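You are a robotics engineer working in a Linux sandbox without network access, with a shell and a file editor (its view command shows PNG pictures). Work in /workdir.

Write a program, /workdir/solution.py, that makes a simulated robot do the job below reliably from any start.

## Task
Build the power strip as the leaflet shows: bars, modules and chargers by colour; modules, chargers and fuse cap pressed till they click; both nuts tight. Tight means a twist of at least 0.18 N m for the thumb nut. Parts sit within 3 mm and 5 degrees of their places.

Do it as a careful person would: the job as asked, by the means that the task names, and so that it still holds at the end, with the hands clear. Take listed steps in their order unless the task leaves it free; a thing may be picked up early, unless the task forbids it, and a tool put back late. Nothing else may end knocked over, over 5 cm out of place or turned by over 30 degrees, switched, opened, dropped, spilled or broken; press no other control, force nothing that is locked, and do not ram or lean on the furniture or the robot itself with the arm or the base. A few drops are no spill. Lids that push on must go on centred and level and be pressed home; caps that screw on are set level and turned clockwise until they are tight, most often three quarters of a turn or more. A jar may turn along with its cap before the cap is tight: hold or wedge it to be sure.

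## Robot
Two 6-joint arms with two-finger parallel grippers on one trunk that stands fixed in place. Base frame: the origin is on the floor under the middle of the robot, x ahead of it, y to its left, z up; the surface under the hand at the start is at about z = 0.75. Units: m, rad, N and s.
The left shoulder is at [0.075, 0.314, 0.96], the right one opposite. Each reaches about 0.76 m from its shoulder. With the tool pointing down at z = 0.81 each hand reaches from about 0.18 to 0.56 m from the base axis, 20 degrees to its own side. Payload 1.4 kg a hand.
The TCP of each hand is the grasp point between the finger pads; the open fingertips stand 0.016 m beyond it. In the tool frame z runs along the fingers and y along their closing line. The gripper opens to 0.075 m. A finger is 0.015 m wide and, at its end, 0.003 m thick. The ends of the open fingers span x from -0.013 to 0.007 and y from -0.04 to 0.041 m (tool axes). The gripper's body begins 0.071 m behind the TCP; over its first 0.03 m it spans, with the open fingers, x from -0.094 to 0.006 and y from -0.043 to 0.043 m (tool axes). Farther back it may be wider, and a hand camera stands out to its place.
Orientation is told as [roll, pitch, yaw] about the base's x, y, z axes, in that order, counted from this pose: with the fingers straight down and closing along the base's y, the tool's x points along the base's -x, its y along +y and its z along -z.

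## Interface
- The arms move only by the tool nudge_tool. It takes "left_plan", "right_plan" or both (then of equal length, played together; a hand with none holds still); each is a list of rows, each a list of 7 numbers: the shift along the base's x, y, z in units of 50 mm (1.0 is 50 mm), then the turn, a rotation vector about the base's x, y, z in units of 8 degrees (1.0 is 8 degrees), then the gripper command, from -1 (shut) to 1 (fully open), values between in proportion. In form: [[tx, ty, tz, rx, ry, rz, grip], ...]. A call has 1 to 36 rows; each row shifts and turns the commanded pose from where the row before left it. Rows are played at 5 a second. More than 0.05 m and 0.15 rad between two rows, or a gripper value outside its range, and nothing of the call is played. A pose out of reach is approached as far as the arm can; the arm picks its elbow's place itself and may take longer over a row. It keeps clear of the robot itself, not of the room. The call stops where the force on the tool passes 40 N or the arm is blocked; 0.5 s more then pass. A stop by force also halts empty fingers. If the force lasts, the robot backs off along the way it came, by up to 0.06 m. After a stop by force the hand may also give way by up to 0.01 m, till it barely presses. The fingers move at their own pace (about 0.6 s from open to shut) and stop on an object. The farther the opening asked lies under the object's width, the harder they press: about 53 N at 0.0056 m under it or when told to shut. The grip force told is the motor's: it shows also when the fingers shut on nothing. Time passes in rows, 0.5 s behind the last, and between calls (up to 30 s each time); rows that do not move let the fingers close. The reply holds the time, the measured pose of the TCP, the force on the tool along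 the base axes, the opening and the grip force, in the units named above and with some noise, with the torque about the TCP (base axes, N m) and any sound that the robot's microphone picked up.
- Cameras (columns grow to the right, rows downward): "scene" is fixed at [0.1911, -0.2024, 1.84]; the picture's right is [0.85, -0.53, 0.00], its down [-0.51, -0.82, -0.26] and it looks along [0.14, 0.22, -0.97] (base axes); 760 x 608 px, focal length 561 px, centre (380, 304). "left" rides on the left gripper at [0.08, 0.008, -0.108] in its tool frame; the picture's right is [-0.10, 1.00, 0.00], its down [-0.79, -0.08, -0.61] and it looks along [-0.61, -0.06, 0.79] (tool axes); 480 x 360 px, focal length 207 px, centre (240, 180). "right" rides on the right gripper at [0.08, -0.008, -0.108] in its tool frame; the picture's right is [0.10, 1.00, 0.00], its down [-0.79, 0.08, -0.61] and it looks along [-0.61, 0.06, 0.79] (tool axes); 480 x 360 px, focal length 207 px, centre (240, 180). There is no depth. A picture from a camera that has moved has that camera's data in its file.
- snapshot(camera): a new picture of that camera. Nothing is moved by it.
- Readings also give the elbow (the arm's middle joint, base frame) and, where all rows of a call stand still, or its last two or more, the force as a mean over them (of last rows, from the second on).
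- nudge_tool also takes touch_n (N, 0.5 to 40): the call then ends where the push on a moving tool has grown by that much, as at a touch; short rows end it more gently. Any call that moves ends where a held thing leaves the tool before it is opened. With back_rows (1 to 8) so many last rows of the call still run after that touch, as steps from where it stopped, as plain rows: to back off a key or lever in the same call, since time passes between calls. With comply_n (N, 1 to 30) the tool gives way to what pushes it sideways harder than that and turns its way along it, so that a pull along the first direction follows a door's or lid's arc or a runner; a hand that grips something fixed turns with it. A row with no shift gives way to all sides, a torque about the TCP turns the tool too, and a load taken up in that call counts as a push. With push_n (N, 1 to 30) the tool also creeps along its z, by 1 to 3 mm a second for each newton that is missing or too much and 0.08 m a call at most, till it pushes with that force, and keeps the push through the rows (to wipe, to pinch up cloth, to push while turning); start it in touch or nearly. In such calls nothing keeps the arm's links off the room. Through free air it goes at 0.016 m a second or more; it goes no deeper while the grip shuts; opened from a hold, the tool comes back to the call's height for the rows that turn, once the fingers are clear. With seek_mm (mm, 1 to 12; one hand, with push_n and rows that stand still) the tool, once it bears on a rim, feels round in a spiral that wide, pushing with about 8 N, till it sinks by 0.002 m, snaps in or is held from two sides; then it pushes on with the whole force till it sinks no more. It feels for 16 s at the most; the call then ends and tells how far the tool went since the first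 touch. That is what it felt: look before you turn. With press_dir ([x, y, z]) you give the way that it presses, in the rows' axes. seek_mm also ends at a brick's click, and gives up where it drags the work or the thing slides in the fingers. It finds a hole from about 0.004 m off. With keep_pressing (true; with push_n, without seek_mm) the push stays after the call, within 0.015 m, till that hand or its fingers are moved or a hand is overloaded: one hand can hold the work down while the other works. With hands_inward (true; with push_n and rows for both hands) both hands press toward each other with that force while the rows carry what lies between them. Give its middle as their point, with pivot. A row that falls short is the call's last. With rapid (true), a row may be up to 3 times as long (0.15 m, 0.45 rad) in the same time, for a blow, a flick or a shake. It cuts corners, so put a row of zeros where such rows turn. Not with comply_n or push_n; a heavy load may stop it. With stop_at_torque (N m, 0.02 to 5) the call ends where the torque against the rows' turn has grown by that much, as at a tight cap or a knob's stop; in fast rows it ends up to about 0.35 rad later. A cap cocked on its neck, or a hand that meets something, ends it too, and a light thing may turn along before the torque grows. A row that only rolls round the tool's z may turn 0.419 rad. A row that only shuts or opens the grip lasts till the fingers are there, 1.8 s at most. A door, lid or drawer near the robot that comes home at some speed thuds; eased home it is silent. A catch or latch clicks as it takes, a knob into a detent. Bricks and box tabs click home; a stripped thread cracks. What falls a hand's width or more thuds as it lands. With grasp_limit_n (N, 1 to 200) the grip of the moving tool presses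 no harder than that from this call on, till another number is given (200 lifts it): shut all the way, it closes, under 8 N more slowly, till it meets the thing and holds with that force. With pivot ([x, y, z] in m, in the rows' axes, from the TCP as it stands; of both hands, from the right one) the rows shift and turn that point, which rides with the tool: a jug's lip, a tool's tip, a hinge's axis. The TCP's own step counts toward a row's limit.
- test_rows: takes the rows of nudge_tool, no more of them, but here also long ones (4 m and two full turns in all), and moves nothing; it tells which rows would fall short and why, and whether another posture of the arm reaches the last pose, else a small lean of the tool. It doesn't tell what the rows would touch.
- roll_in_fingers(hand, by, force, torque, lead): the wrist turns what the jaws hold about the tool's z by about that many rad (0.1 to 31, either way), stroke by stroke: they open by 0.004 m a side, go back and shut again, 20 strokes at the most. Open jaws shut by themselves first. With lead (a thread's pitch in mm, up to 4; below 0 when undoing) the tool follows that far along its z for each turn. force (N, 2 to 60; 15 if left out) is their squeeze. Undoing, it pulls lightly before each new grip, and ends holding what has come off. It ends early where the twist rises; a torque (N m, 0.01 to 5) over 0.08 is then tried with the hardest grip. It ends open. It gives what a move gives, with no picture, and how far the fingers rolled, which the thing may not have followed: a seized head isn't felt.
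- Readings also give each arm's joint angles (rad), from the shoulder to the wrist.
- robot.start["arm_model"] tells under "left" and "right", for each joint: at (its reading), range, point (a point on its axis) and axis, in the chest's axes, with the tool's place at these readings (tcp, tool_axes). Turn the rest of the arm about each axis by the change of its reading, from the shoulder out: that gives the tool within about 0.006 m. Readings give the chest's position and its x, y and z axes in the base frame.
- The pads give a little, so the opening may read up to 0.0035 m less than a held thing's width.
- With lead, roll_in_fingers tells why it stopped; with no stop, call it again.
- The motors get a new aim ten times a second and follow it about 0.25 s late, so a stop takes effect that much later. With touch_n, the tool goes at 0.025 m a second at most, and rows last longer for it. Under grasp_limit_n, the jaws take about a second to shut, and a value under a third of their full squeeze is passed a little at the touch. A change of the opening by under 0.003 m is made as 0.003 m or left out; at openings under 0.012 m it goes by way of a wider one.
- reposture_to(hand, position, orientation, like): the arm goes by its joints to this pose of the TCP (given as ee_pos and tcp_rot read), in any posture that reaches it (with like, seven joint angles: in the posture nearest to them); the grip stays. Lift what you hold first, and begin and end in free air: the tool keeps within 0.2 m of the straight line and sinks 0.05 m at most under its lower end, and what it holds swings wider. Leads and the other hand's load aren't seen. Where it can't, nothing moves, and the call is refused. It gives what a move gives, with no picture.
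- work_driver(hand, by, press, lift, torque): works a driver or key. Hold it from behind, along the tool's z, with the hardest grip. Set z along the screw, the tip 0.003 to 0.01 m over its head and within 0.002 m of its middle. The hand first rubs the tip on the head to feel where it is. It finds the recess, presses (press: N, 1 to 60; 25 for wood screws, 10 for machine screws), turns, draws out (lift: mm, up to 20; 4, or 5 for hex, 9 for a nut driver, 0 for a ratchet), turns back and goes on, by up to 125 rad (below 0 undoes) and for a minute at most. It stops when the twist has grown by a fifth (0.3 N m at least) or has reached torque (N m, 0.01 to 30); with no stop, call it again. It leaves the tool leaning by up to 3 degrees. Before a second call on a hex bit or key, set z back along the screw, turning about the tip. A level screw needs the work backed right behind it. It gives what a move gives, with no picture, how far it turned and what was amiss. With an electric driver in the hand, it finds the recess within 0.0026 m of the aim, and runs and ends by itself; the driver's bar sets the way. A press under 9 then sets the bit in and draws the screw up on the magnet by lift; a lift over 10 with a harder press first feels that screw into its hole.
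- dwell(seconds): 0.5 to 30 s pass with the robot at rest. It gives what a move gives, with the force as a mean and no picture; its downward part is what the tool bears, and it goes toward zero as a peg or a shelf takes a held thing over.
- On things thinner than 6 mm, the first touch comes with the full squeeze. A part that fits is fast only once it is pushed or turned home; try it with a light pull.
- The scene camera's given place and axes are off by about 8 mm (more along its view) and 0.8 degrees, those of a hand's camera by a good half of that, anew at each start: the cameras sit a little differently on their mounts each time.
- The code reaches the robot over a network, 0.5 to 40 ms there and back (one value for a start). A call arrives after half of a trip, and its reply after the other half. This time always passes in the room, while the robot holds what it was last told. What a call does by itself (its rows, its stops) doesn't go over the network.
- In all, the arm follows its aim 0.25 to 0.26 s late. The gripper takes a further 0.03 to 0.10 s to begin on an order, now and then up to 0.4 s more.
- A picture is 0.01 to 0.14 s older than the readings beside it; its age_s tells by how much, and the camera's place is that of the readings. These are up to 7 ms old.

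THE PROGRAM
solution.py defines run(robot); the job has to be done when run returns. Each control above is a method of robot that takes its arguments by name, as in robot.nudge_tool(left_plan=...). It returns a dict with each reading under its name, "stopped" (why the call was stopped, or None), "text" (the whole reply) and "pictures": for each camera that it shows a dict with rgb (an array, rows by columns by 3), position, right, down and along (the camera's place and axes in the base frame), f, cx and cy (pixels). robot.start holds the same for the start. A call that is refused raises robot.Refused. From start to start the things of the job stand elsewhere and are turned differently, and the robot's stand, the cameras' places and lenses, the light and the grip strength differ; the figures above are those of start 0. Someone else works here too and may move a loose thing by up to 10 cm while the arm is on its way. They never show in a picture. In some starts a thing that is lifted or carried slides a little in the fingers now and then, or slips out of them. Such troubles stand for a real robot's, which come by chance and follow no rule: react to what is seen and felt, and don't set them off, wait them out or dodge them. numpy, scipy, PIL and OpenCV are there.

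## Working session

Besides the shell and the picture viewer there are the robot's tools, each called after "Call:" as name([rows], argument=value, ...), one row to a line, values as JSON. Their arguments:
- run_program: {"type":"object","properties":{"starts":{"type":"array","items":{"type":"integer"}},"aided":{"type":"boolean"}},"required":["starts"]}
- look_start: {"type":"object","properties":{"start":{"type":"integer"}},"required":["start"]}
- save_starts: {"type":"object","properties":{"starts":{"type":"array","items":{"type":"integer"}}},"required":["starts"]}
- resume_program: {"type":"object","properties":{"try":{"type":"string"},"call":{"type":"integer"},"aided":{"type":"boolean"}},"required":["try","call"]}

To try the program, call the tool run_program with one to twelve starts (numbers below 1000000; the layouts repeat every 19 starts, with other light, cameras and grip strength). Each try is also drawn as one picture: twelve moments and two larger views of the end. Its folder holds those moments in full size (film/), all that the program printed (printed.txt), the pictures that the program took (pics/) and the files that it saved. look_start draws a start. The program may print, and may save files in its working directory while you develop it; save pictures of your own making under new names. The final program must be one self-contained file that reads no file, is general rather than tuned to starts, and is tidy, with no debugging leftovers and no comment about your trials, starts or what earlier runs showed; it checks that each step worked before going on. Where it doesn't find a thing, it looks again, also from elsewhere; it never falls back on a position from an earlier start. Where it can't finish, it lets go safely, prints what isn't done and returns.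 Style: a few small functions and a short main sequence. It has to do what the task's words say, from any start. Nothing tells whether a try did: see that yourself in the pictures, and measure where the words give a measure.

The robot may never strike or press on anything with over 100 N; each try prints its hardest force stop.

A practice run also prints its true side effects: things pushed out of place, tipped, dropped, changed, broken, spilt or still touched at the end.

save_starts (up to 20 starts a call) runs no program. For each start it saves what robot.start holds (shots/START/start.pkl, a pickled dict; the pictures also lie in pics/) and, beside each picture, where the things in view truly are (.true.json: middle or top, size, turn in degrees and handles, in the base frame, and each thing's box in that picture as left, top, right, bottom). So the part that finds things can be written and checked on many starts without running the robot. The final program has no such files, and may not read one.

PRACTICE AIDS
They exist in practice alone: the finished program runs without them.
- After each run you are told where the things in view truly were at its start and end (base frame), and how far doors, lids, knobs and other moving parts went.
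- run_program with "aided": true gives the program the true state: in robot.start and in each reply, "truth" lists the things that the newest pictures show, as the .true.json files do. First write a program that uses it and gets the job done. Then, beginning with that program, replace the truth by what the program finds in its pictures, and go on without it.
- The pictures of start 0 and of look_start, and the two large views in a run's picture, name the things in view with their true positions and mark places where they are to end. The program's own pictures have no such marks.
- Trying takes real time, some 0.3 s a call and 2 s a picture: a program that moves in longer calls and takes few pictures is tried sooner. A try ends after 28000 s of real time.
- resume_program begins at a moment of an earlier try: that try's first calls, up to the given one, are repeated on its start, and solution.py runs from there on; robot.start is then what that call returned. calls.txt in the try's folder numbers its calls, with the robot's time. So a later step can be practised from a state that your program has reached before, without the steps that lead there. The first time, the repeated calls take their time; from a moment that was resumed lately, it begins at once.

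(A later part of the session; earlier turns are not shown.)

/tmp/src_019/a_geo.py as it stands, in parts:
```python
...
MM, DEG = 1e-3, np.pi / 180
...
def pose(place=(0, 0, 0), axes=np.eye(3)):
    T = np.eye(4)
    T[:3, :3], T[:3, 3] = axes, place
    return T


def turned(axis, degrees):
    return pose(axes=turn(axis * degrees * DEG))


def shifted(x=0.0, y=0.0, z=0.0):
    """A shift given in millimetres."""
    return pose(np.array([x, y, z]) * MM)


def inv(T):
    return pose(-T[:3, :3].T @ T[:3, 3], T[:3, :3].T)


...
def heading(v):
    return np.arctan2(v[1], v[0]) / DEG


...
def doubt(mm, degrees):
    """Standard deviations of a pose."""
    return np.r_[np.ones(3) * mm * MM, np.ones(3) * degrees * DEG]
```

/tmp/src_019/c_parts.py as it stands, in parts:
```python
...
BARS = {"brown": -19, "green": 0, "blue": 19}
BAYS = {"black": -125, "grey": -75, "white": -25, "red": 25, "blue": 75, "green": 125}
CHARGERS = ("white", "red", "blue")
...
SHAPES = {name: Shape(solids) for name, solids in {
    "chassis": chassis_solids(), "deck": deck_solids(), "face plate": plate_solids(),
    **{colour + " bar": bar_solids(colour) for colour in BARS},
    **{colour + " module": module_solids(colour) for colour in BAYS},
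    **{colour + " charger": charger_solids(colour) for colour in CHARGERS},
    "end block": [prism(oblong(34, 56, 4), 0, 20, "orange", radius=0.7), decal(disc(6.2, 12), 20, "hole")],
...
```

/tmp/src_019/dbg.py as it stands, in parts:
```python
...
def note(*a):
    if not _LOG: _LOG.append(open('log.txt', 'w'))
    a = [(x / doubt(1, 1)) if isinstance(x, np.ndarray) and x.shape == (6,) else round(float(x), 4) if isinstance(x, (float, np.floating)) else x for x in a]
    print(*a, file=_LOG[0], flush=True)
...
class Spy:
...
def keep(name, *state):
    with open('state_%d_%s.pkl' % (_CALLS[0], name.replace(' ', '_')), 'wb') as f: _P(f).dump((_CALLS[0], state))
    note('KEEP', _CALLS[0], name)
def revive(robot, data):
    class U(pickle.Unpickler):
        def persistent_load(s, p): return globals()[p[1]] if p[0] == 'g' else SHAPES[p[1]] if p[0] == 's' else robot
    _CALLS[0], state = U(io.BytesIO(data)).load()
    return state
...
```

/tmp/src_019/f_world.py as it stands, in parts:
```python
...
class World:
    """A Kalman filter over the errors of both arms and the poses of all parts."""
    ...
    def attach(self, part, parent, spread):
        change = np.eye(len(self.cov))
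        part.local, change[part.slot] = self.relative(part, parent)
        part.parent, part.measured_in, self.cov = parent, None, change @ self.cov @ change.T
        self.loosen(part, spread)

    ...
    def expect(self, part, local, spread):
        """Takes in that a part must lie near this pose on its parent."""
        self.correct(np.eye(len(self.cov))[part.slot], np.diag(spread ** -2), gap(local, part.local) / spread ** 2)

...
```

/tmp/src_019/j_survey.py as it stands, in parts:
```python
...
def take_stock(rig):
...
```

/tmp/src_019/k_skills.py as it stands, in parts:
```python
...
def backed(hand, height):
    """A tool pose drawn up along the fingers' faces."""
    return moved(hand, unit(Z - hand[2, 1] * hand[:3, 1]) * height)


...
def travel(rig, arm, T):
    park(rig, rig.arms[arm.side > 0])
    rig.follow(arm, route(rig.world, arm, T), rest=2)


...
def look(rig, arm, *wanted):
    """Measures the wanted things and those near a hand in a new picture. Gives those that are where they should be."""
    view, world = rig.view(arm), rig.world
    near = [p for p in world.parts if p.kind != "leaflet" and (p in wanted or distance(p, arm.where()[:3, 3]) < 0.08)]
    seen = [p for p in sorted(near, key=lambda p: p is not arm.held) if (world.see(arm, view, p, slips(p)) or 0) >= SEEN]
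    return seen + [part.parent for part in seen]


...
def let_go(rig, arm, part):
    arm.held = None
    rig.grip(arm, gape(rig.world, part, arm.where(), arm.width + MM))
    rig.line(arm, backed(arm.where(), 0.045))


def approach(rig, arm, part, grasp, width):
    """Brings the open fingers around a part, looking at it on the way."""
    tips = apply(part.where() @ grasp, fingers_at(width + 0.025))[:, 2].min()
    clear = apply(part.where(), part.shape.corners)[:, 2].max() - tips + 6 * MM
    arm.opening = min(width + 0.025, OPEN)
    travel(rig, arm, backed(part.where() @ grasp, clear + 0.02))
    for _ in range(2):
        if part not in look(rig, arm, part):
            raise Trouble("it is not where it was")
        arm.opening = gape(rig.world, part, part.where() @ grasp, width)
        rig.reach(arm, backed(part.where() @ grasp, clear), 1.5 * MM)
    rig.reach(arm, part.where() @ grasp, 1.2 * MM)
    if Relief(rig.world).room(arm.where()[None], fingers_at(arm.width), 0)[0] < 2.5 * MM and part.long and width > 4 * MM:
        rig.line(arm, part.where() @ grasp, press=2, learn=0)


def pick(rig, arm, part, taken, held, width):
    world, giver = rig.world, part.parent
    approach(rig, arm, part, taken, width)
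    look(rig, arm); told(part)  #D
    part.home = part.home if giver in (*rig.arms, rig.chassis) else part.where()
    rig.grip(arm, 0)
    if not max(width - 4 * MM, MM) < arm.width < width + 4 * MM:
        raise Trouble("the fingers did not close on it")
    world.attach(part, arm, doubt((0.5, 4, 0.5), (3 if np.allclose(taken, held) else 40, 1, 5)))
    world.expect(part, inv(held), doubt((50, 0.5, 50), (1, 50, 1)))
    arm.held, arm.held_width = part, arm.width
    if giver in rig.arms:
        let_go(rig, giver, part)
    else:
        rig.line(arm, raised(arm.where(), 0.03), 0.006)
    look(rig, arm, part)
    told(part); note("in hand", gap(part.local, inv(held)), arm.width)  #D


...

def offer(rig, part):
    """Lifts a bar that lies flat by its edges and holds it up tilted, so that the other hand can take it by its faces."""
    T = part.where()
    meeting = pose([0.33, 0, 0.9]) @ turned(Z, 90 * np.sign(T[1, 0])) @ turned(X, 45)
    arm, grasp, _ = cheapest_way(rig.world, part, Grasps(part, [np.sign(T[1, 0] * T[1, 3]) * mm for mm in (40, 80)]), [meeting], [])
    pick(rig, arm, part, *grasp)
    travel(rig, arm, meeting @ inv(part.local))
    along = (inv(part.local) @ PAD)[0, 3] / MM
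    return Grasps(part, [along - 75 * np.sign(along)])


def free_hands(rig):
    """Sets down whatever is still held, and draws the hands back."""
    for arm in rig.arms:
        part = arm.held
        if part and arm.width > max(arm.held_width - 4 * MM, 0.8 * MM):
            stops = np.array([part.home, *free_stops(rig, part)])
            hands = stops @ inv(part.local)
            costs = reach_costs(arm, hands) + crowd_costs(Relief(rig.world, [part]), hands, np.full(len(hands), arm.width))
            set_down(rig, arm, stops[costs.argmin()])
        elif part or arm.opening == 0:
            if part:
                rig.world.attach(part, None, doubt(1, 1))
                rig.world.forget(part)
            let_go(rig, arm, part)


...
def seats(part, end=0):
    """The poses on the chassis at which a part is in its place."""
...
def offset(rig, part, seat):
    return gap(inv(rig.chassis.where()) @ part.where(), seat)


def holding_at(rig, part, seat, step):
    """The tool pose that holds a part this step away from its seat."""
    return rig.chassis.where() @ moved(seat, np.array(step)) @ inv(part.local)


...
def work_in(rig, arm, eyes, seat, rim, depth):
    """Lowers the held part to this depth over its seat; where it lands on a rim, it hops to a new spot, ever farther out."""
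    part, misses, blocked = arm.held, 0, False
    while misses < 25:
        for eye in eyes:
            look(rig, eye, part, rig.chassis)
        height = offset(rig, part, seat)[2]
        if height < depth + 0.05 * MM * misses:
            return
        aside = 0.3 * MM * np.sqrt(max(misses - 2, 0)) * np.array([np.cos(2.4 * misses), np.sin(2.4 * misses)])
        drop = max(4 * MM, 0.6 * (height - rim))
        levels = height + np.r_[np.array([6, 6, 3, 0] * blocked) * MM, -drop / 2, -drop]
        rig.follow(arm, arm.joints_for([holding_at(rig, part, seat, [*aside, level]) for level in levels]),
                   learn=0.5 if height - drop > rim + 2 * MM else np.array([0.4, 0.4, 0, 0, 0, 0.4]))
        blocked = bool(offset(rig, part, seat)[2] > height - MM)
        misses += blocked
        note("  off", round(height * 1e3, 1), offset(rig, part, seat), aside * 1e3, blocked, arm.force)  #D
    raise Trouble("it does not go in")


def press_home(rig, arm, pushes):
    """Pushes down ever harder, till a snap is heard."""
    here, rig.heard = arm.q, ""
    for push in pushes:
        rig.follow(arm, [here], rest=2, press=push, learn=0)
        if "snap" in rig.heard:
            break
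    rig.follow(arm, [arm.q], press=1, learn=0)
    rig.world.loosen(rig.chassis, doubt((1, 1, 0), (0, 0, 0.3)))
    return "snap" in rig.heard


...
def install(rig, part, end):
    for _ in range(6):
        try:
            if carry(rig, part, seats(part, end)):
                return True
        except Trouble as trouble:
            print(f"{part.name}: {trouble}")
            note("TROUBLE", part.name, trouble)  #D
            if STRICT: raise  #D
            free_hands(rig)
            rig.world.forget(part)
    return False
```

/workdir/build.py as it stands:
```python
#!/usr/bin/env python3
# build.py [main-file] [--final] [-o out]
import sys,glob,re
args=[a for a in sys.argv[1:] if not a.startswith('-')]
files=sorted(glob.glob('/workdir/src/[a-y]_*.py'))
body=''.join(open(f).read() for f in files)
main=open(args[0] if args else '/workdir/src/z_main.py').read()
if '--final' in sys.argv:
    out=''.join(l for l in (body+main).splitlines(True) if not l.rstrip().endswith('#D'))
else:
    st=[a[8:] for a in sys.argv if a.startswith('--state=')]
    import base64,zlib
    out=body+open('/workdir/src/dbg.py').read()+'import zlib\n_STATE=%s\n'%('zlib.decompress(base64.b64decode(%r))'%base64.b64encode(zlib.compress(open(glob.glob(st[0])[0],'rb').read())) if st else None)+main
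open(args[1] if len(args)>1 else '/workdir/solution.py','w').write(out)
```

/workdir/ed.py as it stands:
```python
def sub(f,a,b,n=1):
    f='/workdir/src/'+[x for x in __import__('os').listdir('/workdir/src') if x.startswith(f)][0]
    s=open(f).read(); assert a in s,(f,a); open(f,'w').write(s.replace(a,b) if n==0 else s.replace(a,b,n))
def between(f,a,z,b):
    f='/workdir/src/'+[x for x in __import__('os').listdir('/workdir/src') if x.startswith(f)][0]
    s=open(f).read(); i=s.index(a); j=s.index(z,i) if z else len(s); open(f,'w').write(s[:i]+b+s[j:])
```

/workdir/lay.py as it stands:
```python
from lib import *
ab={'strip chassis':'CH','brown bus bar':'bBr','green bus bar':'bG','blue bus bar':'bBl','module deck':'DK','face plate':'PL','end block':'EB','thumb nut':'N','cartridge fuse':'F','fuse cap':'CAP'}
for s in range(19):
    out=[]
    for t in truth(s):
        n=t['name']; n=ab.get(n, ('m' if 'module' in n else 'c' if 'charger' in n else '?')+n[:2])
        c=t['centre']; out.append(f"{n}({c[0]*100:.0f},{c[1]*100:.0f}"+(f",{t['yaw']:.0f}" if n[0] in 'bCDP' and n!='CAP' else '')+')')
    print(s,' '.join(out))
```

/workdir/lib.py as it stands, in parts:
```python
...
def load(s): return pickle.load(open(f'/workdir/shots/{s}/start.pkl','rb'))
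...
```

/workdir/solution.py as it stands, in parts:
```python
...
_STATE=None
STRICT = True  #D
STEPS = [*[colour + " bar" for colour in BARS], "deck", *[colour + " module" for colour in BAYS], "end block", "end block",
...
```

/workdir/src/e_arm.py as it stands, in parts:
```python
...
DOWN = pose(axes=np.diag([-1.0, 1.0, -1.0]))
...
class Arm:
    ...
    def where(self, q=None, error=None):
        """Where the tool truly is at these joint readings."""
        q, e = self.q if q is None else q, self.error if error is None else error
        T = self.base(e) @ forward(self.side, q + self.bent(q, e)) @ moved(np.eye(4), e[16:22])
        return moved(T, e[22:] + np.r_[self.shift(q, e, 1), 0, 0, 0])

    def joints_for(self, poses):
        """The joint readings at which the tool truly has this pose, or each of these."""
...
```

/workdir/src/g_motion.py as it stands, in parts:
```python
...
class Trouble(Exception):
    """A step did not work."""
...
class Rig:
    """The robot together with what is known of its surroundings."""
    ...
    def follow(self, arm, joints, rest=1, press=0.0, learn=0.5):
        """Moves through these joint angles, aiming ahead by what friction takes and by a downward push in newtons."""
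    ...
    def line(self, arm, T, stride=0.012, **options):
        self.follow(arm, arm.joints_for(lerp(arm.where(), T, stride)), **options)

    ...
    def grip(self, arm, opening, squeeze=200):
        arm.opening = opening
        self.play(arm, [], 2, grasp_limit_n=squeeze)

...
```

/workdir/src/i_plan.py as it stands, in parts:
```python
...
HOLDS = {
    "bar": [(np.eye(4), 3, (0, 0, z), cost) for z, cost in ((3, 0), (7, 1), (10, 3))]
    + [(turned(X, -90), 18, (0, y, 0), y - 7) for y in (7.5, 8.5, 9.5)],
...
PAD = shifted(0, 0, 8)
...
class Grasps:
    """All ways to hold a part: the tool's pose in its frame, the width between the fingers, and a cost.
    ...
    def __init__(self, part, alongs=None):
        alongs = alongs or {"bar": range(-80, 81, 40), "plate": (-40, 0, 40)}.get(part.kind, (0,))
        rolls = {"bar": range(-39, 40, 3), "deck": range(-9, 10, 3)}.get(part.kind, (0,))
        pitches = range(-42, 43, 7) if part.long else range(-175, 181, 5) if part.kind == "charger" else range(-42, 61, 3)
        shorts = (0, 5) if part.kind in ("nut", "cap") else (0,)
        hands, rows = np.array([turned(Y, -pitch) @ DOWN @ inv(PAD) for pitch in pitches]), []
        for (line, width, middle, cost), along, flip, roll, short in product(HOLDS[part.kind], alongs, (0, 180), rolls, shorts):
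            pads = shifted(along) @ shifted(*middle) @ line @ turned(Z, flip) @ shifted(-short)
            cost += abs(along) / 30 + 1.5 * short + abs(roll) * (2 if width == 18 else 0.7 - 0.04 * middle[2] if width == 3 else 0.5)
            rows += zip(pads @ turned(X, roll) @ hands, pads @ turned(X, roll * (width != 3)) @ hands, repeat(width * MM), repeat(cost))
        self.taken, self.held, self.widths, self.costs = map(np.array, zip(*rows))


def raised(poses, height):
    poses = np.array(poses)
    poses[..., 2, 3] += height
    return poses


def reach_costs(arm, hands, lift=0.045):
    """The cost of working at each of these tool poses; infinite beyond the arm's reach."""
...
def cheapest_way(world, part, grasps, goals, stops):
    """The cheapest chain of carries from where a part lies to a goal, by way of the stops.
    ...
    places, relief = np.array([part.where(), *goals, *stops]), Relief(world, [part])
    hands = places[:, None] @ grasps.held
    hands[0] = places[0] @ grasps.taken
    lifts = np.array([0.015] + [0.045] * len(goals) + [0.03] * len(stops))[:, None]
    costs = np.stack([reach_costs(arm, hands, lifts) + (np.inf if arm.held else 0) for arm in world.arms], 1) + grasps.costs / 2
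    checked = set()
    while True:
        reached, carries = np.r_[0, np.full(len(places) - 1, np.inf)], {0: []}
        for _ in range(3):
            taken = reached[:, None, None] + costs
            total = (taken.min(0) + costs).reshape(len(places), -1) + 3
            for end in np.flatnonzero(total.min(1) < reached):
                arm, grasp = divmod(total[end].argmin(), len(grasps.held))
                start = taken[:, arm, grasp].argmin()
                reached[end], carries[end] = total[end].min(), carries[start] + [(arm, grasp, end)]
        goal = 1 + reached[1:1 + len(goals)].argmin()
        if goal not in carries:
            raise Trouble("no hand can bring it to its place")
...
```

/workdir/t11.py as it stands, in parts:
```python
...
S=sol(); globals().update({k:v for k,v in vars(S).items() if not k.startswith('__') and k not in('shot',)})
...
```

```bash
cd /workdir && python3 lay.py; ./lg 018_start41 | sed -n '/green bar/,$p' | head -60 | cut -c1-250
```

```text
0 CH(39,12,-87) bBr(58,30,-89) bG(53,31,-87) bBl(46,31,-87) DK(52,-8,-87) PL(28,11,-86) EB(28,-13) EB(31,-35) mfu(31,49) mla(32,39) mwh(22,50) mre(40,38) mbl(25,42) mus(32,57) N(26,-28) N(29,-23)
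1 CH(54,-3,-87) bBr(65,16,-87) bG(68,16,-87) bBl(61,16,-87) DK(67,-19,-91) PL(40,-3,-84) EB(42,-28) EB(66,-44) mfu(44,31) mla(48,24) mwh(45,37) mre(55,25) mbl(38,21) mus(53,39) N(57,-32) N(46,-52)
2 CH(39,-3,-87) bBr(50,16,-87) bG(53,16,-87) bBl(46,16,-87) DK(54,-20,-94) PL(25,-8,-82) EB(36,-26) EB(33,-45) F(40,31) mfu(25,27) mla(31,27) mwh(23,37) mre(40,23) mbl(25,18) mus(41,47) N(30,-37)
3 CH(44,2,-87) bBr(55,21,-87) bG(61,21,-87) bBl(51,21,-87) DK(57,-18,-87) PL(30,1,-85) EB(32,-41) EB(48,-29) mfu(37,39) mla(37,27) mwh(28,40) mre(44,29) mbl(30,26) mus(45,50) N(35,-25) N(34,-30)
4 CH(38,12,-88) bBr(50,31,-87) bG(53,31,-87) bBl(46,31,-87) DK(56,-4,-86) PL(28,11,-84) EB(26,-12) EB(32,-20) F(40,46) mfu(32,44) mla(32,37) mwh(22,55) mre(40,37) mbl(25,39) mus(47,63) N(44,-17)
5 CH(54,-8,-87) bBr(65,11,-87) bG(68,11,-87) bBl(61,11,-87) DK(67,-25,-88) PL(42,-8,-87) EB(40,-36) EB(40,-43) F(55,26) mfu(50,29) mla(47,18) mwh(40,28) mre(55,16) mbl(40,19) mus(40,36) N(66,-52)
6 CH(44,2,-87) bBr(55,21,-87) bG(61,21,-89) bBl(51,21,-87) DK(56,-14,-83) PL(32,2,-87) EB(45,-48) EB(30,-22) F(45,36) mfu(36,34) mla(39,26) mwh(34,43) mre(45,28) mbl(29,27) mus(31,51) N(53,-38)
7 CH(33,6,95) bBr(45,26,-87) bG(51,27,-84) bBl(41,26,-87) DK(47,-13,-90) PL(20,6,-84) EB(41,-40) EB(33,-44) F(35,41) mfu(28,43) mla(29,34) mre(35,30) mus(42,46) N(38,-22) CAP(28,52) cwh(26,-41)
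8 CH(43,-9,-88) bBr(55,11,-87) bG(58,11,-87) bBl(51,11,-87) DK(57,-28,-87) PL(33,-12,-87) EB(34,-37) EB(34,-49) mfu(46,34) mla(37,17) mwh(31,25) mre(44,19) mbl(31,12) mus(26,36) N(66,-35) N(50,-55)
9 CH(48,4,-87) bBr(60,21,-87) bG(64,21,-87) bBl(56,21,-87) DK(62,-19,-91) PL(37,2,-87) EB(38,-22) EB(37,-40) F(50,36) mfu(39,36) mla(42,29) mwh(44,43) mre(50,31) mbl(36,27) mus(57,50) N(54,-28)
10 CH(49,12,-87) bBr(60,31,-87) bG(68,27,-99) bBl(56,31,-87) DK(62,-8,-90) PL(37,11,-86) EB(39,-13) EB(39,-35) F(50,46) mfu(44,49) mla(41,40) mwh(34,46) mre(51,40) mbl(34,38) mus(33,59) N(46,-11)
11 CH(49,-3,-87) bBr(68,11,-88) bG(63,16,-80) bBl(56,16,-87) DK(62,-27,-84) PL(35,-3,-84) EB(37,-29) EB(42,-55) F(50,31) mfu(44,33) mla(40,23) mwh(34,32) mre(49,21) mbl(34,21) mus(50,44) N(53,-32)
12 CH(38,-2,-86) bBr(50,16,-87) bG(55,17,-88) bBl(46,16,-87) DK(53,-27,-79) PL(26,-4,-82) EB(30,-27) EB(41,-51) F(40,31) mfu(34,31) mla(32,23) mwh(23,32) mre(40,23) mbl(25,22) mus(28,41) N(30,-34)
13 CH(39,-3,-87) bBr(50,16,-87) bG(58,12,-95) bBl(46,16,-87) DK(51,-23,-89) PL(28,-3,-88) EB(27,-35) EB(33,-43) F(40,31) mfu(32,34) mla(32,24) mwh(22,30) mre(40,22) mbl(25,22) mus(25,40) N(43,-39)
14 CH(44,-8,-87) bBr(55,11,-87) bG(60,9,-95) bBl(51,11,-87) DK(58,-28,-89) PL(31,-13,-86) EB(33,-42) EB(32,-55) mfu(31,23) mla(38,21) mwh(29,32) mre(45,18) mbl(30,12) mus(42,34) N(52,-56) N(43,-55)
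15 CH(38,4,-85) bBr(50,21,-87) bG(54,21,-94) bBl(46,21,-87) DK(52,-15,-93) PL(27,2,-87) EB(29,-28) EB(29,-40) F(40,36) mfu(33,35) mla(34,28) mwh(24,35) mre(41,30) mbl(25,25) mus(42,44) N(41,-45)
16 CH(48,5,-87) bBr(60,26,-87) bG(63,26,-87) bBl(56,26,-87) DK(62,-13,-87) PL(37,6,-87) EB(37,-32) EB(37,-17) F(50,41) mfu(40,39) mla(43,30) mwh(32,41) mre(50,32) mbl(32,34) mus(41,49) N(62,-38)
17 CH(39,-8,-87) bBr(50,11,-87) bG(56,8,-94) bBl(46,11,-87) DK(52,-29,-87) PL(25,-9,-84) EB(28,-41) EB(28,-54) mfu(44,31) mla(33,18) mwh(22,31) mre(40,18) mbl(25,19) mus(25,38) N(72,-22) N(45,-56)
18 CH(54,-3,-87) bBr(65,16,-87) bG(71,19,-82) bBl(61,16,-87) DK(66,-23,-93) PL(41,-7,-86) EB(40,-33) EB(41,-46) F(55,31) mfu(51,36) mla(40,24) mwh(37,32) mre(54,22) mbl(38,17) mus(52,46) N(57,-33)
===== green bar
way green bar 16.6755 [(0, 7561, 1)] 1 2
route right 16 0.0 0.0746
#96 168.8 r 17 at [ 261. -478.6 949.1] lag [-0.9 0.5 1.6] F [-0.1 0.6 -0.4] w 14.6
route left 12 0.0354 0.0226
#97 172.4 l 15 at [600.6 253.7 807.5] lag [-0.6 0.8 -5.3] F [0.9 0.1 0.4] w 43.1
#99 174.0 l 4 at [605.4 257.9 775.6] lag [ 1.8 2.4 -1.8] F [-4.8 0.5 0.7] w 24.2
 miss [-2.6 -0.7 -2.4 -0. 0.2 -0.2]
#100 174.9 l 2 at [606.8 258.8 776.3] lag [ 1.3 2.8 -1.5] F [-1.8 0.6 -0.6] w 24.2
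 miss [-1.2 0.3 -1.6 0.2 0.3 0. ]
#101 175.9 l 2 at [608.9 258.4 776.4] lag [3.1 1.3 4.6] F [1.5 0.2 0. ] w 24.2
 miss [ 1. -0.2 -1.5 -0. -0.2 -0. ]
#103 177.0 l 2 at [609. 257.8 778.7] lag [ 0.4 3.7 -2.3] F [-3.3 0.8 0.8] w 24.2
 miss [-0. -0.9 0.8 -0. -0.1 -0. ]
#104 178.0 l 2 at [610.4 259.1 770.5] lag [-0.4 2.4 -5.9] F [-0.4 0.2 3.5] w 24.2
 miss [ 0.9 0.4 1.5 -0.1 -0.1 0.2]
#105 178.9 l 2 at [610.6 258.9 771.2] lag [ 1. 1. -0.7] F [-0.6 -0.7 0.4] w 24.2
 miss [ 1.1 0.1 2.2 -0.1 -0.1 -0.1]
#106 179.9 l 2 at [610.5 259.2 771.1] lag [ 0.3 1.3 -1.8] F [-0.2 -0.4 0.9] w 24.2
 miss [ 1. 0.5 2.1 0. -0.2 0.1]
#107 180.8 l 2 at [609.4 259.2 770.3] lag [ 1.1 0.6 -1.9] F [-1.8 -0.1 1.8] w 24.2
 miss [-0.1 0.4 1.3 0. -0.1 0.1]
#108 181.9 l 3 at [609.6 258.9 769.9] lag [ -6.8 1. -15.7] F [ 1.7 -0.5 4.5] w 24.2
 TRUE green bar est [613.1 217.1 751.7] 93.8 true {[0.61, 0.211, 0.751], 'yaw': -87.0, 'tilt': 90}
#110 183.2 l 2 {'grasp_limit_n': 200} at [607.3 258.5 769.7] lag [ -6.3 1. -15.6] F [-1.6 -0.1 3.5] w 17.0
#111 185.1 l 7 at [601. 259.1 790.9] lag [ 4.7 1.6 10.3] F [ 0.5 0. -1. ] w 17.0
 TRUE green bar est [604.2 217.9 773.3] 94.0 true {[0.6, 0.212, 0.772], 'yaw': -86.0, 'tilt': 91}
in hand [ 0.7 0.4 -0.7 -0.3 0.5 -0.1] 0.017
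route left 51 0.0242 0.0225
#114 197.2 l 54 at [320. 46.4 908.8] lag [ 2.2 -1.5 6.6] F [ 0.7 -1.1 -0.8] w 17.0
way green bar 16.8706 [(1, 1491, 3)] 4 2
route right 21 0.0 0.1185
#115 202.4 r 24 at [401.1 -40.5 948. ] lag [-38.9 6.6 3.5] F [2.2 0.7 0.3] w 27.6 right hand out of reach, approached as far as the arm can: row 21 (row 21: joint 4 at its end (1 is at the shoulder); short by 0.016 m and 0.07 rad)
#117 204.3 r 6 at [376.1 -38.4 928.4] lag [-38.7 7.2 7.8] F [0.9 0.9 0.1] w 17.4
 miss [21.7 -4.7 -3.2 1.1 -4.1 -2.1]
#118 205.6 r 3 at [377. -34.5 931.1] lag [-38.4 6.7 4.3] F [-4.3 -3.1 -1.4] w 17.4
 miss [22.6 -0.8 -0.5 0.9 -4. -1.3]
#119 206.7 r 3 at [377.4 -34.3 932.7] lag [-40.4 5.8 5.8] F [-0.2 0.6 0. ] w 17.4
 miss [23.1 -0.6 1.1 0.6 -4.3 -1.1]
#120 207.8 r 3 at [377.8 -33.8 932.6] lag [-40.8 5.7 5.5] F [ 0.7 -0.5 0.4] w 17.4
 miss [23.5 -0.1 1. 0.3 -4.5 -1. ]
#122 209.1 r 3 at [377.2 -34.4 931.9] lag [-40.2 6.4 6.5] F [4.1 1.8 1.1] w 17.4
 miss [22.9 -0.9 -0.2 0.1 -4.4 -1. ]
#123 210.2 r 3 at [377. -34.6 933.2] lag [-40.1 7. 5.5] F [1.3 0.8 0.1] w 17.4
 miss [22.6 -1. 1.1 0.1 -4.4 -1. ]
#124 211.4 r 3 at [377.3 -33.5 935. ] lag [-40.3 6.4 3.4] F [ 1.1 -0.1 0.3] w 17.4
 miss [23. 0.1 2.9 0.2 -4.5 -0.9]
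#125 212.5 r 3 at [375.9 -34.2 931.6] lag [-39. 7.1 5.5] F [ 0.6 -0.4 -0.2] w 17.4
 miss [21.6 -0.6 -0.5 -0.1 -4.2 -0.9]
#126 214.0 r 5 at [367.6 -33.5 908.8] lag [-39.2 7.6 6. ] F [-1.8 -1. -1.3] w 17.4
 miss [23.2 0.2 -0.9 0.1 -4.4 -1.4]
#127 215.2 r 3 at [366.8 -34.2 910.8] lag [-39.9 7.3 5. ] F [ 0. -0.1 1.4] w 17.4
 miss [22.3 -0.5 1.1 0.1 -4.3 -0.9]
#128 216.3 r 3 at [367.8 -33. 909.8] lag [-40.5 6.1 5.6] F [0.5 0. 0.4] w 17.4
 miss [23.3 0.6 0.1 0.2 -4.5 -1. ]
#129 217.4 r 3 at [367.2 -33.6 910.5] lag [-40.1 6.4 5.1] F [2. 0.6 0.5] w 17.4
 miss [22.7 0.1 0.8 -0. -4.5 -0.8]
 TRUE green bar est [334.8 5.3 896.5] 90.3 true {[0.343, 0.007, 0.897], 'yaw': -90.0, 'tilt': 44}
#131 218.7 r 2 {'grasp_limit_n': 200} at [365.2 -33.8 908.9] lag [-38.7 6.5 6.6] F [1.1 0.3 0.2] w 0.0
TROUBLE green bar the fingers did not close on it
```

```bash
cd /workdir && python3 - <<'E'
from ed import *
sub('i_','for z, cost in ((3, 0), (7, 1), (10, 3))]','for z, cost in ((3, 0), (7, 1.5))]')
sub('i_','cost += abs(along) / 30 +','cost += abs(along) / 20 +')
sub('k_','press=2, learn=0)\n\n\ndef pick','press=5, learn=0)\n\n\ndef pick')
sub('k_','''    rig.grip(arm, 0)
    if not max(width - 4 * MM, MM) < arm.width < width + 4 * MM:
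        raise Trouble("the fingers did not close on it")
    world.attach(part, arm, doubt((0.5, 4, 0.5), (3 if np.allclose(taken, held) else 40, 1, 5)))
    world.expect(part, inv(held), doubt((50, 0.5, 50), (1, 50, 1)))
    arm.held, arm.held_width = part, arm.width
    if giver in rig.arms:
        let_go(rig, giver, part)
    else:
        rig.line(arm, raised(arm.where(), 0.03), 0.006)
''','''    tips = not np.allclose(taken, held)
    rig.grip(arm, 0, 10 if tips else 200)
    if not max(width - 4 * MM, MM) < arm.width < width + (12 if tips else 4) * MM:
        raise Trouble("the fingers did not close on it")
    world.attach(part, arm, doubt((0.5, 4, 0.5), (40 if tips else 3, 1, 5)))
    world.expect(part, inv(held), doubt((50, 0.5, 50), (1, 50, 1)))
    arm.held, arm.held_width = part, width
    if giver in rig.arms:
        let_go(rig, giver, part)
    else:
        rig.line(arm, raised(arm.where(), 0.02 if tips else 0.03), 0.006)
    if tips:
        rig.grip(arm, 0)
''')
between('k_','def offer(','def free_hands','''def offer(rig, part):
    """Lifts a bar that lies flat by its edges and holds it up tilted, so that the other hand can take it by its faces."""
    T = part.where()
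    side = 1 if T[1, 3] > 0 else -1
    lying_ahead = turned(Z, 90 * np.sign(T[1, 0]) - heading(T[:3, 0])) @ pose(axes=T[:3, :3])
    meeting = pose([0.36, 0, 0.87]) @ turned(Z, -35 * side) @ turned(Y, -58) @ lying_ahead
    arm, grasp, _ = cheapest_way(rig.world, part, Grasps(part, [45 * side * np.sign(T[1, 0])]), [meeting], [])
    pick(rig, arm, part, *grasp)
    travel(rig, arm, meeting @ inv(part.local))
    return Grasps(part, [-10 * side * np.sign(T[1, 0])])


''')
between('k_','    part, misses, blocked = arm.held, 0, False','def press_home','''    part, misses, stalls = arm.held, 0, 0
    while misses < 25:
        for eye in eyes:
            look(rig, eye, part, rig.chassis)
        height = offset(rig, part, seat)[2]
        if height < depth + 0.05 * MM * misses:
            return
        blocked = bool(stalls > 1 or stalls and arm.force[2] > 1.8)
        misses, stalls = misses + blocked, 0 if blocked else stalls
        aside = 0.3 * MM * np.sqrt(max(misses - 2, 0)) * np.array([np.cos(2.4 * misses), np.sin(2.4 * misses)])
        drop = max((4 + 3 * stalls) * MM, 0.6 * (height - rim))
        levels = height + np.r_[np.array([6, 6, 3, 0] * blocked) * MM, -drop / 2, -drop]
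        rig.follow(arm, arm.joints_for([holding_at(rig, part, seat, [*aside, level]) for level in levels]),
                   learn=0.5 if height - drop > rim + 2 * MM else np.array([0.4, 0.4, 0, 0, 0, 0.4]))
        stalls = stalls + 1 if offset(rig, part, seat)[2] > height - MM else 0
        note("  off", round(height * 1e3, 1), offset(rig, part, seat), aside * 1e3, blocked, arm.force)  #D
    raise Trouble("it does not go in")


''')
E
sed -i 's/^STRICT = True/STRICT = False/' src/z_main.py
cat > src/z_main.py <<'E'
STRICT = False  #D
STEPS = [*[colour + " bar" for colour in BARS], "deck", *[colour + " module" for colour in BAYS], "end block", "end block",
         "face plate", "thumb nut", "thumb nut", "fuse", "fuse cap", *[colour + " charger" for colour in CHARGERS]]


def run(robot):
    robot = Spy(robot)
    try:
        if _STATE: rig, = revive(robot, _STATE)
        else: rig = Rig(robot); rig.kit = take_stock(rig); rig.k = 0; keep('stock', rig)
        while rig.k < len(STEPS):
            name = STEPS[rig.k]
            part = max([p for p in rig.kit if p.name == name and p.parent is not rig.chassis], key=lambda p: p.where()[1, 3])
            end = np.sign(rig.chassis.where()[1, 0]) * (-1 if STEPS[rig.k - 1] == name else 1) * (part.kind in ("block", "nut"))
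            note('=====', name)
            if name == 'thumb nut': return
            if not install(rig, part, end): return
            rig.k += 1
            keep(name, rig)
    except Exception as e:
        import traceback; note(traceback.format_exc()); print('EXC', repr(e)[:200])
E
sed -i 's/for _ in range(6):\n        try/XX/' src/k_skills.py; python3 - <<'E'
import sys; sys.path.insert(0,'/workdir')
from ed import *
sub('k_','    for _ in range(6):\n        try','    for _ in range(3):\n        try')
E
python3 build.py; export OMP_NUM_THREADS=1 OPENBLAS_NUM_THREADS=1; cat > /tmp/q.py <<'E'
import sys; sys.path.insert(0,'/workdir')
from t11 import *
import glob
S.note=lambda *a:print(*a)
for f in sorted(glob.glob('/tmp/w_*.pkl')):
  if int(f[-6:-4])%19 in (3,7):
    w,views,tr=pickle.load(open(f,'rb')); ch=w.parts[0]
    for p in w.parts: p.shape=SHAPES[p.name]
    part=[p for p in w.parts if p.name=='green bar'][0]; T=part.where(); side=1
    la = turned(Z, 90 * np.sign(T[1, 0]) - heading(T[:3, 0])) @ pose(axes=T[:3, :3])
    for yaw in (-10,-20,-35,-45):
      m = pose([0.36, 0, 0.87]) @ turned(Z, yaw * side) @ turned(Y, -58) @ la
      part.local=T
      arm,g,_=cheapest_way(w,part,Grasps(part,[45*np.sign(T[1,0])]),[m],[]); print(arm.name,arm.joints_for(T@g[0])/DEG,arm.joints_for(m@g[1])/DEG)
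      part.local=m; arm.held=part; G=[ch.where()@s for s in seats(part)]
      a2,g,i=cheapest_way(w,part,Grasps(part,[-10*np.sign(T[1,0])]),G,[]); print(a2.name,a2.joints_for(m@g[0])/DEG,a2.joints_for(backed(m@g[0],.05))/DEG,a2.joints_for(G[i]@g[1])/DEG); arm.held=None
E
python3 /tmp/q.py
```

```text
way green bar 20.934929720090594 [(0, 3349, 1)] 1 2
left [ -5.4  72.1  37.4  61.4 -13.1 -80.9] [-62.5   9.  153.  -44.2  32.6 -62.3]
way green bar 6.782566459192248 [(1, 179, 3)] 4 2
right [30.1 48.9 63.7 73.3 41.9 44.3] [28.3 53.9 44.6 89.  41.7 46.7] [34.6 52.3 76.6 36.6 24.  56.2]Traceback (most recent call last):
  File "/tmp/q.py", line 14, in <module>
    arm,g,_=cheapest_way(w,part,Grasps(part,[45*np.sign(T[1,0])]),[m],[]); print(arm.name,arm.joints_for(T@g[0])/DEG,arm.joints_for(m@g[1])/DEG)
            ~~~~~~~~~~~~^^^^^^^^^^^^^^^^^^^^^^^^^^^^^^^^^^^^^^^^^^^^^^^^^
  File "/tmp/sol.py", line 1124, in cheapest_way
    raise Trouble("no hand can bring it to its place")
sol.Trouble: no hand can bring it to its place
```

```bash
cd /workdir && export OMP_NUM_THREADS=1 OPENBLAS_NUM_THREADS=1; cat > /tmp/q.py <<'E'
import sys; sys.path.insert(0,'/workdir')
from t11 import *
import glob
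w=World(load(3)); L,R=w.arms
la=turned(Z,90)@turned(X,90)
res=[]
def hands(line,mid,along,pitches):
    return np.array([shifted(along)@shifted(*mid)@line@turned(Z,f)@turned(Y,-p)@DOWN@inv(PAD) for f in (0,180) for p in pitches])
G=hands(turned(X,-90),(0,7.5,0),45,[0]); H=hands(np.eye(4),(0,0,3),-10,[0,14,28]); H=np.vstack([H,turned(X,180)@H])
for x,y,z,yaw,tilt in product((.32,.36,.4,.44),(-.12,-.08,-.04,0),(.85,.87),(0,-15,-30,-45,-60),(30,45,58)):
    m=pose([x,y,z])@turned(Z,yaw)@turned(Y,-tilt)@la
    a=reach_costs(L,m@G,.02); b=reach_costs(R,m@H,.05)
    res.append((a.max()+b.min(),x,y,z,yaw,tilt,a,b.argmin(),L.joints_for(m@G)/DEG,R.joints_for(m@H[b.argmin()])/DEG))
for r in sorted(res,key=lambda r:r[0])[:8]: print(*r)
E
python3 /tmp/q.py
```

```text
4.774451682000296 0.32 -0.08 0.85 -60 45 [2.4 2.5] 0 [[-39.2  22.  124.9 -10.6 -15.3  75.6]
 [-53.5  18.2 130.7 -14.5  -5.3 -93.9]] [20.1 35.1 99.4 55.7 45.2 14.1]
4.78584512021963 0.32 -0.08 0.87 -60 45 [2.4 2.5] 0 [[-39.1  18.9 123.4  -6.1 -15.3  75.5]
 [-53.4  14.9 129.1  -9.7  -5.3 -93.9]] [20.1 33.  97.7 59.5 45.2 14.2]
4.7889112668963065 0.32 -0.04 0.87 -60 45 [2.4 2.5] 0 [[-33.7  14.7 129.1  -6.3 -18.9  71.3]
 [-48.9   9.2 136.6 -11.   -8.5 -97.2]] [25.6 34.6 94.9 55.3 46.   6.5]
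4.7908018002472 0.32 -0.12 0.85 -60 45 [2.4 2.5] 0 [[-43.8  26.4 118.   -9.  -12.1  79.1]
 [-57.2  23.7 122.2 -11.8  -2.7 -91.2]] [ 14.2  34.4 101.   60.3  43.7  22.1]
4.791195904138062 0.32 -0.04 0.85 -60 45 [2.4 2.5] 0 [[-33.8  18.  130.7 -11.2 -18.9  71.4]
 [-49.   12.8 138.3 -16.4  -8.5 -97.1]] [25.6 36.6 96.6 51.5 46.   6.4]
4.866432251279657 0.36 -0.04 0.85 -60 45 [2.4 2.6] 0 [[ -30.3   23.8  121.6   -7.   -21.2   68.5]
 [ -43.7   17.7  131.3  -13.7  -12.2 -101. ]] [23.3 44.5 82.7 59.8 45.7  9.7]
4.902140753296203 0.36 -0.08 0.85 -60 45 [2.4 2.5] 0 [[-35.4  27.4 116.1  -6.5 -17.8  72.6]
 [-48.3  22.6 124.1 -11.9  -8.9 -97.6]] [18.2 43.  85.7 63.3 44.8 16.7]
4.902230569313543 0.32 -0.04 0.87 -45 45 [2.5 2.5] 1 [[-38.4   8.6 137.5 -11.6  -5.2  86. ]
 [-55.3   9.  136.6 -10.9   6.7 -81.9]] [25.2 31.3 99.2 50.2 47.9 14.4]
```

```bash
cd /workdir && python3 - <<'E'
from ed import *
sub('k_','pose([0.36, 0, 0.87]) @ turned(Z, -35 * side) @ turned(Y, -58)','pose([0.35, -0.06 * side, 0.87]) @ turned(Z, -50 * side) @ turned(Y, -45)')
E
python3 build.py
```

```text
(no output)
```

Call:
run_program(starts=[39,40,41,45], aided=true)

```text
start 39: the program ran to its end; ended at 268 s after 154 calls; force stops 0; side effects: none; picture: runs/020_start39/film.png
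truly, at the start (base frame, m): strip chassis middle [0.538, -0.029, 0.784], turned -87.0 degrees; brown bus bar middle [0.646, 0.162, 0.761], turned -87.0 degrees; green bus bar middle [0.679, 0.164, 0.761], turned -87.0 degrees; blue bus bar middle [0.613, 0.16, 0.761], turned -87.0 degrees; module deck middle [0.669, -0.192, 0.766], turned -91.0 degrees; face plate middle [0.398, -0.034, 0.764], turned -84.0 degrees; end block middle [0.415, -0.278, 0.76], turned 153.0 degrees; end block middle [0.659, -0.435, 0.76], turned -161.0 degrees; cartridge fuse middle [0.548, 0.307, 0.769], turned -87.0 degrees; fuse module middle [0.436, 0.306, 0.766], turned -79.0 degrees; lamp module middle [0.477, 0.236, 0.765], turned -167.0 degrees; white socket module middle [0.453, 0.374, 0.764], turned -83.0 degrees; red socket module middle [0.546, 0.254, 0.764], turned -78.0 degrees; blue socket module middle [0.385, 0.213, 0.764], turned -64.0 degrees; usb module middle [0.531, 0.388, 0.764], turned -131.0 degrees; thumb nut middle [0.573, -0.317, 0.758], turned -107.0 degrees
truly, at the end (base frame, m): strip chassis middle [0.538, -0.029, 0.784], turned -87.0 degrees; brown bus bar middle [0.519, -0.029, 0.767], turned -87.0 degrees; green bus bar middle [0.68, 0.162, 0.761], turned -87.0 degrees; blue bus bar middle [0.613, 0.16, 0.761], turned -87.0 degrees; module deck middle [0.669, -0.192, 0.766], turned -91.0 degrees; face plate middle [0.398, -0.034, 0.764], turned -84.0 degrees; end block middle [0.415, -0.278, 0.76], turned 153.0 degrees; end block middle [0.659, -0.435, 0.76], turned -161.0 degrees; lamp module middle [0.477, 0.236, 0.765], turned -167.0 degrees; white socket module middle [0.453, 0.374, 0.764], turned -83.0 degrees; red socket module middle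 [0.546, 0.254, 0.764], turned -78.0 degrees; blue socket module middle [0.385, 0.213, 0.764], turned -64.0 degrees; usb module middle [0.531, 0.388, 0.764], turned -131.0 degrees; thumb nut middle [0.573, -0.317, 0.758], turned -107.0 degrees; thumb nut middle [0.462, -0.516, 0.758], turned -116.0 degrees; fuse cap middle [0.713, 0.409, 0.762], turned -153.0 degrees
green bar: the arm was stopped
green bar: it is not where it was
green bar: the arm was stopped

start 40: the program ran to its end; ended at 702 s after 566 calls; force stops 0; side effects: none; picture: runs/020_start40/film.png
truly, at the start (base frame, m): strip chassis middle [0.388, -0.029, 0.784], turned -87.0 degrees; brown bus bar middle [0.496, 0.162, 0.761], turned -87.0 degrees; green bus bar middle [0.529, 0.164, 0.761], turned -87.0 degrees; blue bus bar middle [0.463, 0.16, 0.761], turned -87.0 degrees; module deck middle [0.541, -0.195, 0.766], turned -94.0 degrees; face plate middle [0.253, -0.08, 0.764], turned -82.0 degrees; end block middle [0.358, -0.256, 0.761], turned -93.0 degrees; end block middle [0.331, -0.453, 0.76], turned 4.0 degrees; fuse module middle [0.246, 0.267, 0.766], turned -74.0 degrees; lamp module middle [0.314, 0.272, 0.765], turned -81.0 degrees; white socket module middle [0.227, 0.366, 0.764], turned 22.0 degrees; red socket module middle [0.399, 0.227, 0.764], turned -87.0 degrees; blue socket module middle [0.248, 0.178, 0.764], turned 59.0 degrees; usb module middle [0.414, 0.467, 0.764], turned 73.0 degrees; thumb nut middle [0.296, -0.369, 0.758], turned -33.0 degrees; thumb nut middle [0.438, -0.291, 0.758], turned -173.0 degrees
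truly, at the end (base frame, m): strip chassis middle [0.388, -0.029, 0.784], turned -87.0 degrees; module deck middle [0.388, -0.028, 0.782], turned -87.0 degrees; face plate middle [0.388, -0.028, 0.805], turned -87.0 degrees; end block middle [0.379, 0.144, 0.793], turned -86.0 degrees; end block middle [0.397, -0.201, 0.793], turned 93.0 degrees; cartridge fuse middle [0.398, 0.307, 0.769], turned -87.0 degrees; fuse module middle [0.382, 0.097, 0.799], turned -87.0 degrees; lamp module middle [0.384, 0.047, 0.799], turned -87.0 degrees; white socket module middle [0.387, -0.003, 0.797], turned -87.0 degrees; red socket module middle [0.389, -0.053, 0.797], turned -86.0 degrees; blue socket module middle [0.392, -0.103, 0.797], turned 93.0 degrees; usb module middle [0.394, -0.153, 0.797], turned -87.0 degrees; thumb nut middle [0.296, -0.369, 0.758], turned -33.0 degrees; thumb nut middle [0.438, -0.291, 0.758], turned -173.0 degrees; fuse cap middle [0.571, 0.257, 0.762], turned 107.0 degrees; white test charger middle [0.492, -0.507, 0.761], turned -33.0 degrees

start 41: the program ran to its end; ended at 763 s after 551 calls; force stops 1, the hardest at 40 N; side effects: none; picture: runs/020_start41/film.png
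truly, at the start (base frame, m): strip chassis middle [0.438, 0.021, 0.784], turned -87.0 degrees; brown bus bar middle [0.546, 0.212, 0.761], turned -87.0 degrees; green bus bar middle [0.61, 0.211, 0.751], turned -87.0 degrees; blue bus bar middle [0.513, 0.21, 0.761], turned -87.0 degrees; module deck middle [0.567, -0.182, 0.766], turned -87.0 degrees; face plate middle [0.303, 0.011, 0.764], turned -85.0 degrees; end block middle [0.323, -0.413, 0.76], turned -152.0 degrees; end block middle [0.485, -0.289, 0.76], turned -168.0 degrees; cartridge fuse middle [0.448, 0.357, 0.769], turned -87.0 degrees; fuse module middle [0.372, 0.393, 0.766], turned -97.0 degrees; lamp module middle [0.371, 0.267, 0.765], turned -87.0 degrees; white socket module middle [0.275, 0.397, 0.764], turned 56.0 degrees; red socket module middle [0.443, 0.289, 0.764], turned -91.0 degrees; blue socket module middle [0.3, 0.26, 0.764], turned -51.0 degrees; usb module middle [0.449, 0.505, 0.764], turned 151.0 degrees; thumb nut middle [0.349, -0.251, 0.758], turned 94.0 degrees
truly, at the end (base frame, m): strip chassis middle [0.438, 0.021, 0.784], turned -87.0 degrees; brown bus bar middle [0.419, 0.019, 0.767], turned -87.0 degrees; module deck middle [0.438, 0.022, 0.782], turned -87.0 degrees; face plate middle [0.438, 0.022, 0.805], turned -87.0 degrees; end block middle [0.447, -0.15, 0.793], turned -86.0 degrees; cartridge fuse middle [0.448, 0.357, 0.769], turned -87.0 degrees; lamp module middle [0.434, 0.097, 0.799], turned -87.0 degrees; white socket module middle [0.436, 0.047, 0.797], turned -87.0 degrees; red socket module middle [0.439, -0.003, 0.797], turned -87.0 degrees; blue socket module middle [0.442, -0.053, 0.797], turned -87.0 degrees; usb module middle [0.444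, -0.103, 0.797], turned 93.0 degrees; thumb nut middle [0.349, -0.251, 0.758], turned 94.0 degrees; thumb nut middle [0.345, -0.304, 0.758], turned 135.0 degrees; fuse cap middle [0.276, 0.482, 0.762], turned 150.0 degrees; white test charger middle [0.274, -0.33, 0.761], turned -151.0 degrees; red test charger middle [0.417, -0.257, 0.784], turned -87.0 degrees
black module: it is not where it was

start 45: the program ran to its end; ended at 767 s after 565 calls; force stops 0; side effects: none; picture: runs/020_start45/film.png
truly, at the start (base frame, m): strip chassis middle [0.329, 0.059, 0.784], turned 95.0 degrees; brown bus bar middle [0.446, 0.262, 0.761], turned -87.0 degrees; green bus bar middle [0.508, 0.271, 0.751], turned -84.0 degrees; blue bus bar middle [0.413, 0.26, 0.761], turned -87.0 degrees; module deck middle [0.468, -0.128, 0.766], turned -90.0 degrees; face plate middle [0.205, 0.063, 0.764], turned -84.0 degrees; end block middle [0.411, -0.397, 0.76], turned 22.0 degrees; end block middle [0.33, -0.439, 0.76], turned -177.0 degrees; cartridge fuse middle [0.348, 0.407, 0.769], turned -87.0 degrees; fuse module middle [0.279, 0.428, 0.766], turned -88.0 degrees; lamp module middle [0.287, 0.339, 0.765], turned -89.0 degrees; white socket module middle [0.184, 0.451, 0.764], turned -32.0 degrees; red socket module middle [0.35, 0.302, 0.764], turned 4.0 degrees; blue socket module middle [0.189, 0.339, 0.764], turned -72.0 degrees; usb module middle [0.416, 0.461, 0.764], turned -100.0 degrees; thumb nut middle [0.381, -0.219, 0.758], turned -110.0 degrees
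truly, at the end (base frame, m): strip chassis middle [0.329, 0.056, 0.784], turned 95.0 degrees; blue bus bar middle [0.311, 0.055, 0.767], turned -85.0 degrees; module deck middle [0.33, 0.056, 0.782], turned 95.0 degrees; face plate middle [0.205, 0.063, 0.764], turned -84.0 degrees; end block middle [0.411, -0.397, 0.76], turned 22.0 degrees; end block middle [0.33, -0.439, 0.76], turned -177.0 degrees; cartridge fuse middle [0.348, 0.407, 0.769], turned -87.0 degrees; fuse module middle [0.34, -0.069, 0.799], turned -85.0 degrees; lamp module middle [0.336, -0.019, 0.799], turned 95.0 degrees; white socket module middle [0.184, 0.451, 0.764], turned -32.0 degrees; red socket module middle [0.35, 0.302, 0.764], turned 4.0 degrees; blue socket module middle [0.189, 0.339, 0.764], turned -72.0 degrees; thumb nut middle [0.381, -0.219, 0.758], turned -110.0 degrees; thumb nut middle [0.203, -0.232, 0.758], turned -19.0 degrees; fuse cap middle [0.277, 0.525, 0.762], turned 22.0 degrees; white test charger middle [0.263, -0.407, 0.761], turned -64.0 degrees
grey module: it does not go in
grey module: it does not go in
white module: the fingers did not close on it
white module: the fingers did not close on it
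white module: the fingers did not close on it
```

```bash
cd /workdir; ./lg 020_start39 | sed -n '/= green bar/,$p' | head -50 | cut -c1-300
```

```text
===== green bar
way green bar 18.7541 [(0, 5536, 3)] 4 2
route right 15 0.0 0.0779
#103 170.8 r 16 at [ 259.2 -478.8 950.2] lag [-2.6 -0.8 1.2] F [ 1.3 -0.7 -0.2] w 14.6
route left 7 0.0 0.0333
#104 173.2 l 9 at [664.5 169.7 822.9] lag [ 2. -0.5 -3.1] F [-2.4 0.3 0.1] w 28.2
#106 174.9 l 4 at [669.4 170.5 799.4] lag [ 2.8 1.5 -2.3] F [ 2.6 -0.4 -0.5] w 17.4
 miss [ 0.1 -1. 2.6 -0.1 -0.2 -0. ]
#107 175.8 l 2 at [669.2 171.4 796.9] lag [ 1.1 1. -2. ] F [-3.1 -1.2 0.7] w 17.4
 miss [-0.1 -0.2 0.1 -0.1 0.1 0.1]
#109 177.3 l 3 at [679. 170.4 776.1] lag [ 1.1 2.1 -2.7] F [ 2.6 0. -1.3] w 17.4
 miss [ 1.2 -1.7 1.8 -0. -0.5 -0.2]
#110 178.3 l 2 at [678.4 172. 774.8] lag [-0.7 1.7 -3.2] F [-0.9 -0.1 0.4] w 17.4
 miss [ 0.6 -0.1 0.4 -0. -0.2 0. ]
 TRUE green bar est [680.5 167.6 761. ] 93.2 true {[0.679, 0.164, 0.761], 'yaw': -87.0, 'tilt': 0}
#112 180.7 l 2 {'grasp_limit_n': 10} at [675.2 171.7 774. ] lag [ 2.6 1.8 -2.5] F [-1.1 0.1 0.9] w 4.0
#113 182.2 l 5 at [675.1 172.1 775.6] lag [ 1.4 0.4 22.9] F [ 3. -0.6 -4.6] w 3.7
#114 183.2 l 2 {'grasp_limit_n': 200} at [675.3 172.2 775.8] lag [ 1.2 0.2 22.7] F [ 7.6 -1.6 -4.3] w 3.1
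 TRUE green bar est [680.6 168. 762.3] 93.4 true {[0.678, 0.164, 0.761], 'yaw': -87.0, 'tilt': 11}
in hand [ 0.2 0.5 -0.6 1. 1.1 0.1] 0.0031
route left 10 0.0304 0.018
#116 186.2 l 13 at [570. 5.2 832.6] lag [0. 0. 0.] F [-0.7 0.4 -0.7] w 0.0 stopped in row 10 (left hand): the held thing left the tool; the commanded pose is now the measured one
TROUBLE green bar the arm was stopped
#117 187.3 l 2 {'grasp_limit_n': 200} at [570.3 5.3 832.6] lag [-0.5 -0.5 0. ] F [ 0. 0. -0.1] w 14.9
#118 188.8 l 5 at [565.7 5.5 879. ] lag [ 0.2 -1.2 3.2] F [-4.9 2.1 -1.2] w 14.9
route left 20 0.0 0.0955
#119 193.6 l 21 at [259.1 478.6 950. ] lag [-0.8 -0. 0.1] F [ 0.6 1.3 -0.4] w 14.9
route right 19 0.0 0.1724
#120 198.5 r 21 at [463.8 -81.4 939.1] lag [-3.3 -0.5 0. ] F [-3. -1.1 -1.1] w 14.6
route right 6 0.0 0.1383
#122 200.8 r 8 at [ 529.1 -218.2 929.4] lag [-2. -0.9 -1.8] F [-2.3 -0.6 -0.8] w 14.6
route right 17 0.0 0.1133
#124 205.1 r 18 at [ 262.5 -478.8 949.5] lag [-4.3 -1.6 2.5] F [ 2.4 -0.7 1. ] w 14.6
route left 20 0.0 0.1561
#125 210.1 l 22 at [460.6 82. 939.9] lag [ 1. -0.7 -1.9] F [-1.8 0.8 -0.6] w 14.9
route left 6 0.0 0.139
#127 212.3 l 8 at [528.6 221.6 927.2] lag [ 2.2 -2.7 -1.8] F [-0.1 0.4 -0.1] w 14.9
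discover green bar [0.22, 0.15, 0.14, 0.12, 0.07]
discover green bar [0.24, 0.11, 0.1, 0.1, 0.04]
guess green bar [687.5 80. 760.5] 0.5188
guess green bar [687.5 80. 751.6] 0.4174
guess green bar [682.5 -85. 760.5] 0.1553
guess green bar [682.5 -85. 751.6] 0.1328
guess green bar [645. -77.5 760.5] 0.1048
guess green bar [645. -77.5 751.6] 0.1951
guess green bar [612.5 135. 760.5] 0.1067
guess green bar [612.5 135. 751.6] 0.0889
guess green bar [692.5 72.5 760.5] 0.5202
guess green bar [692.5 72.5 751.6] 0.3815
guess green bar [680. -87.5 760.5] 0.1934
```

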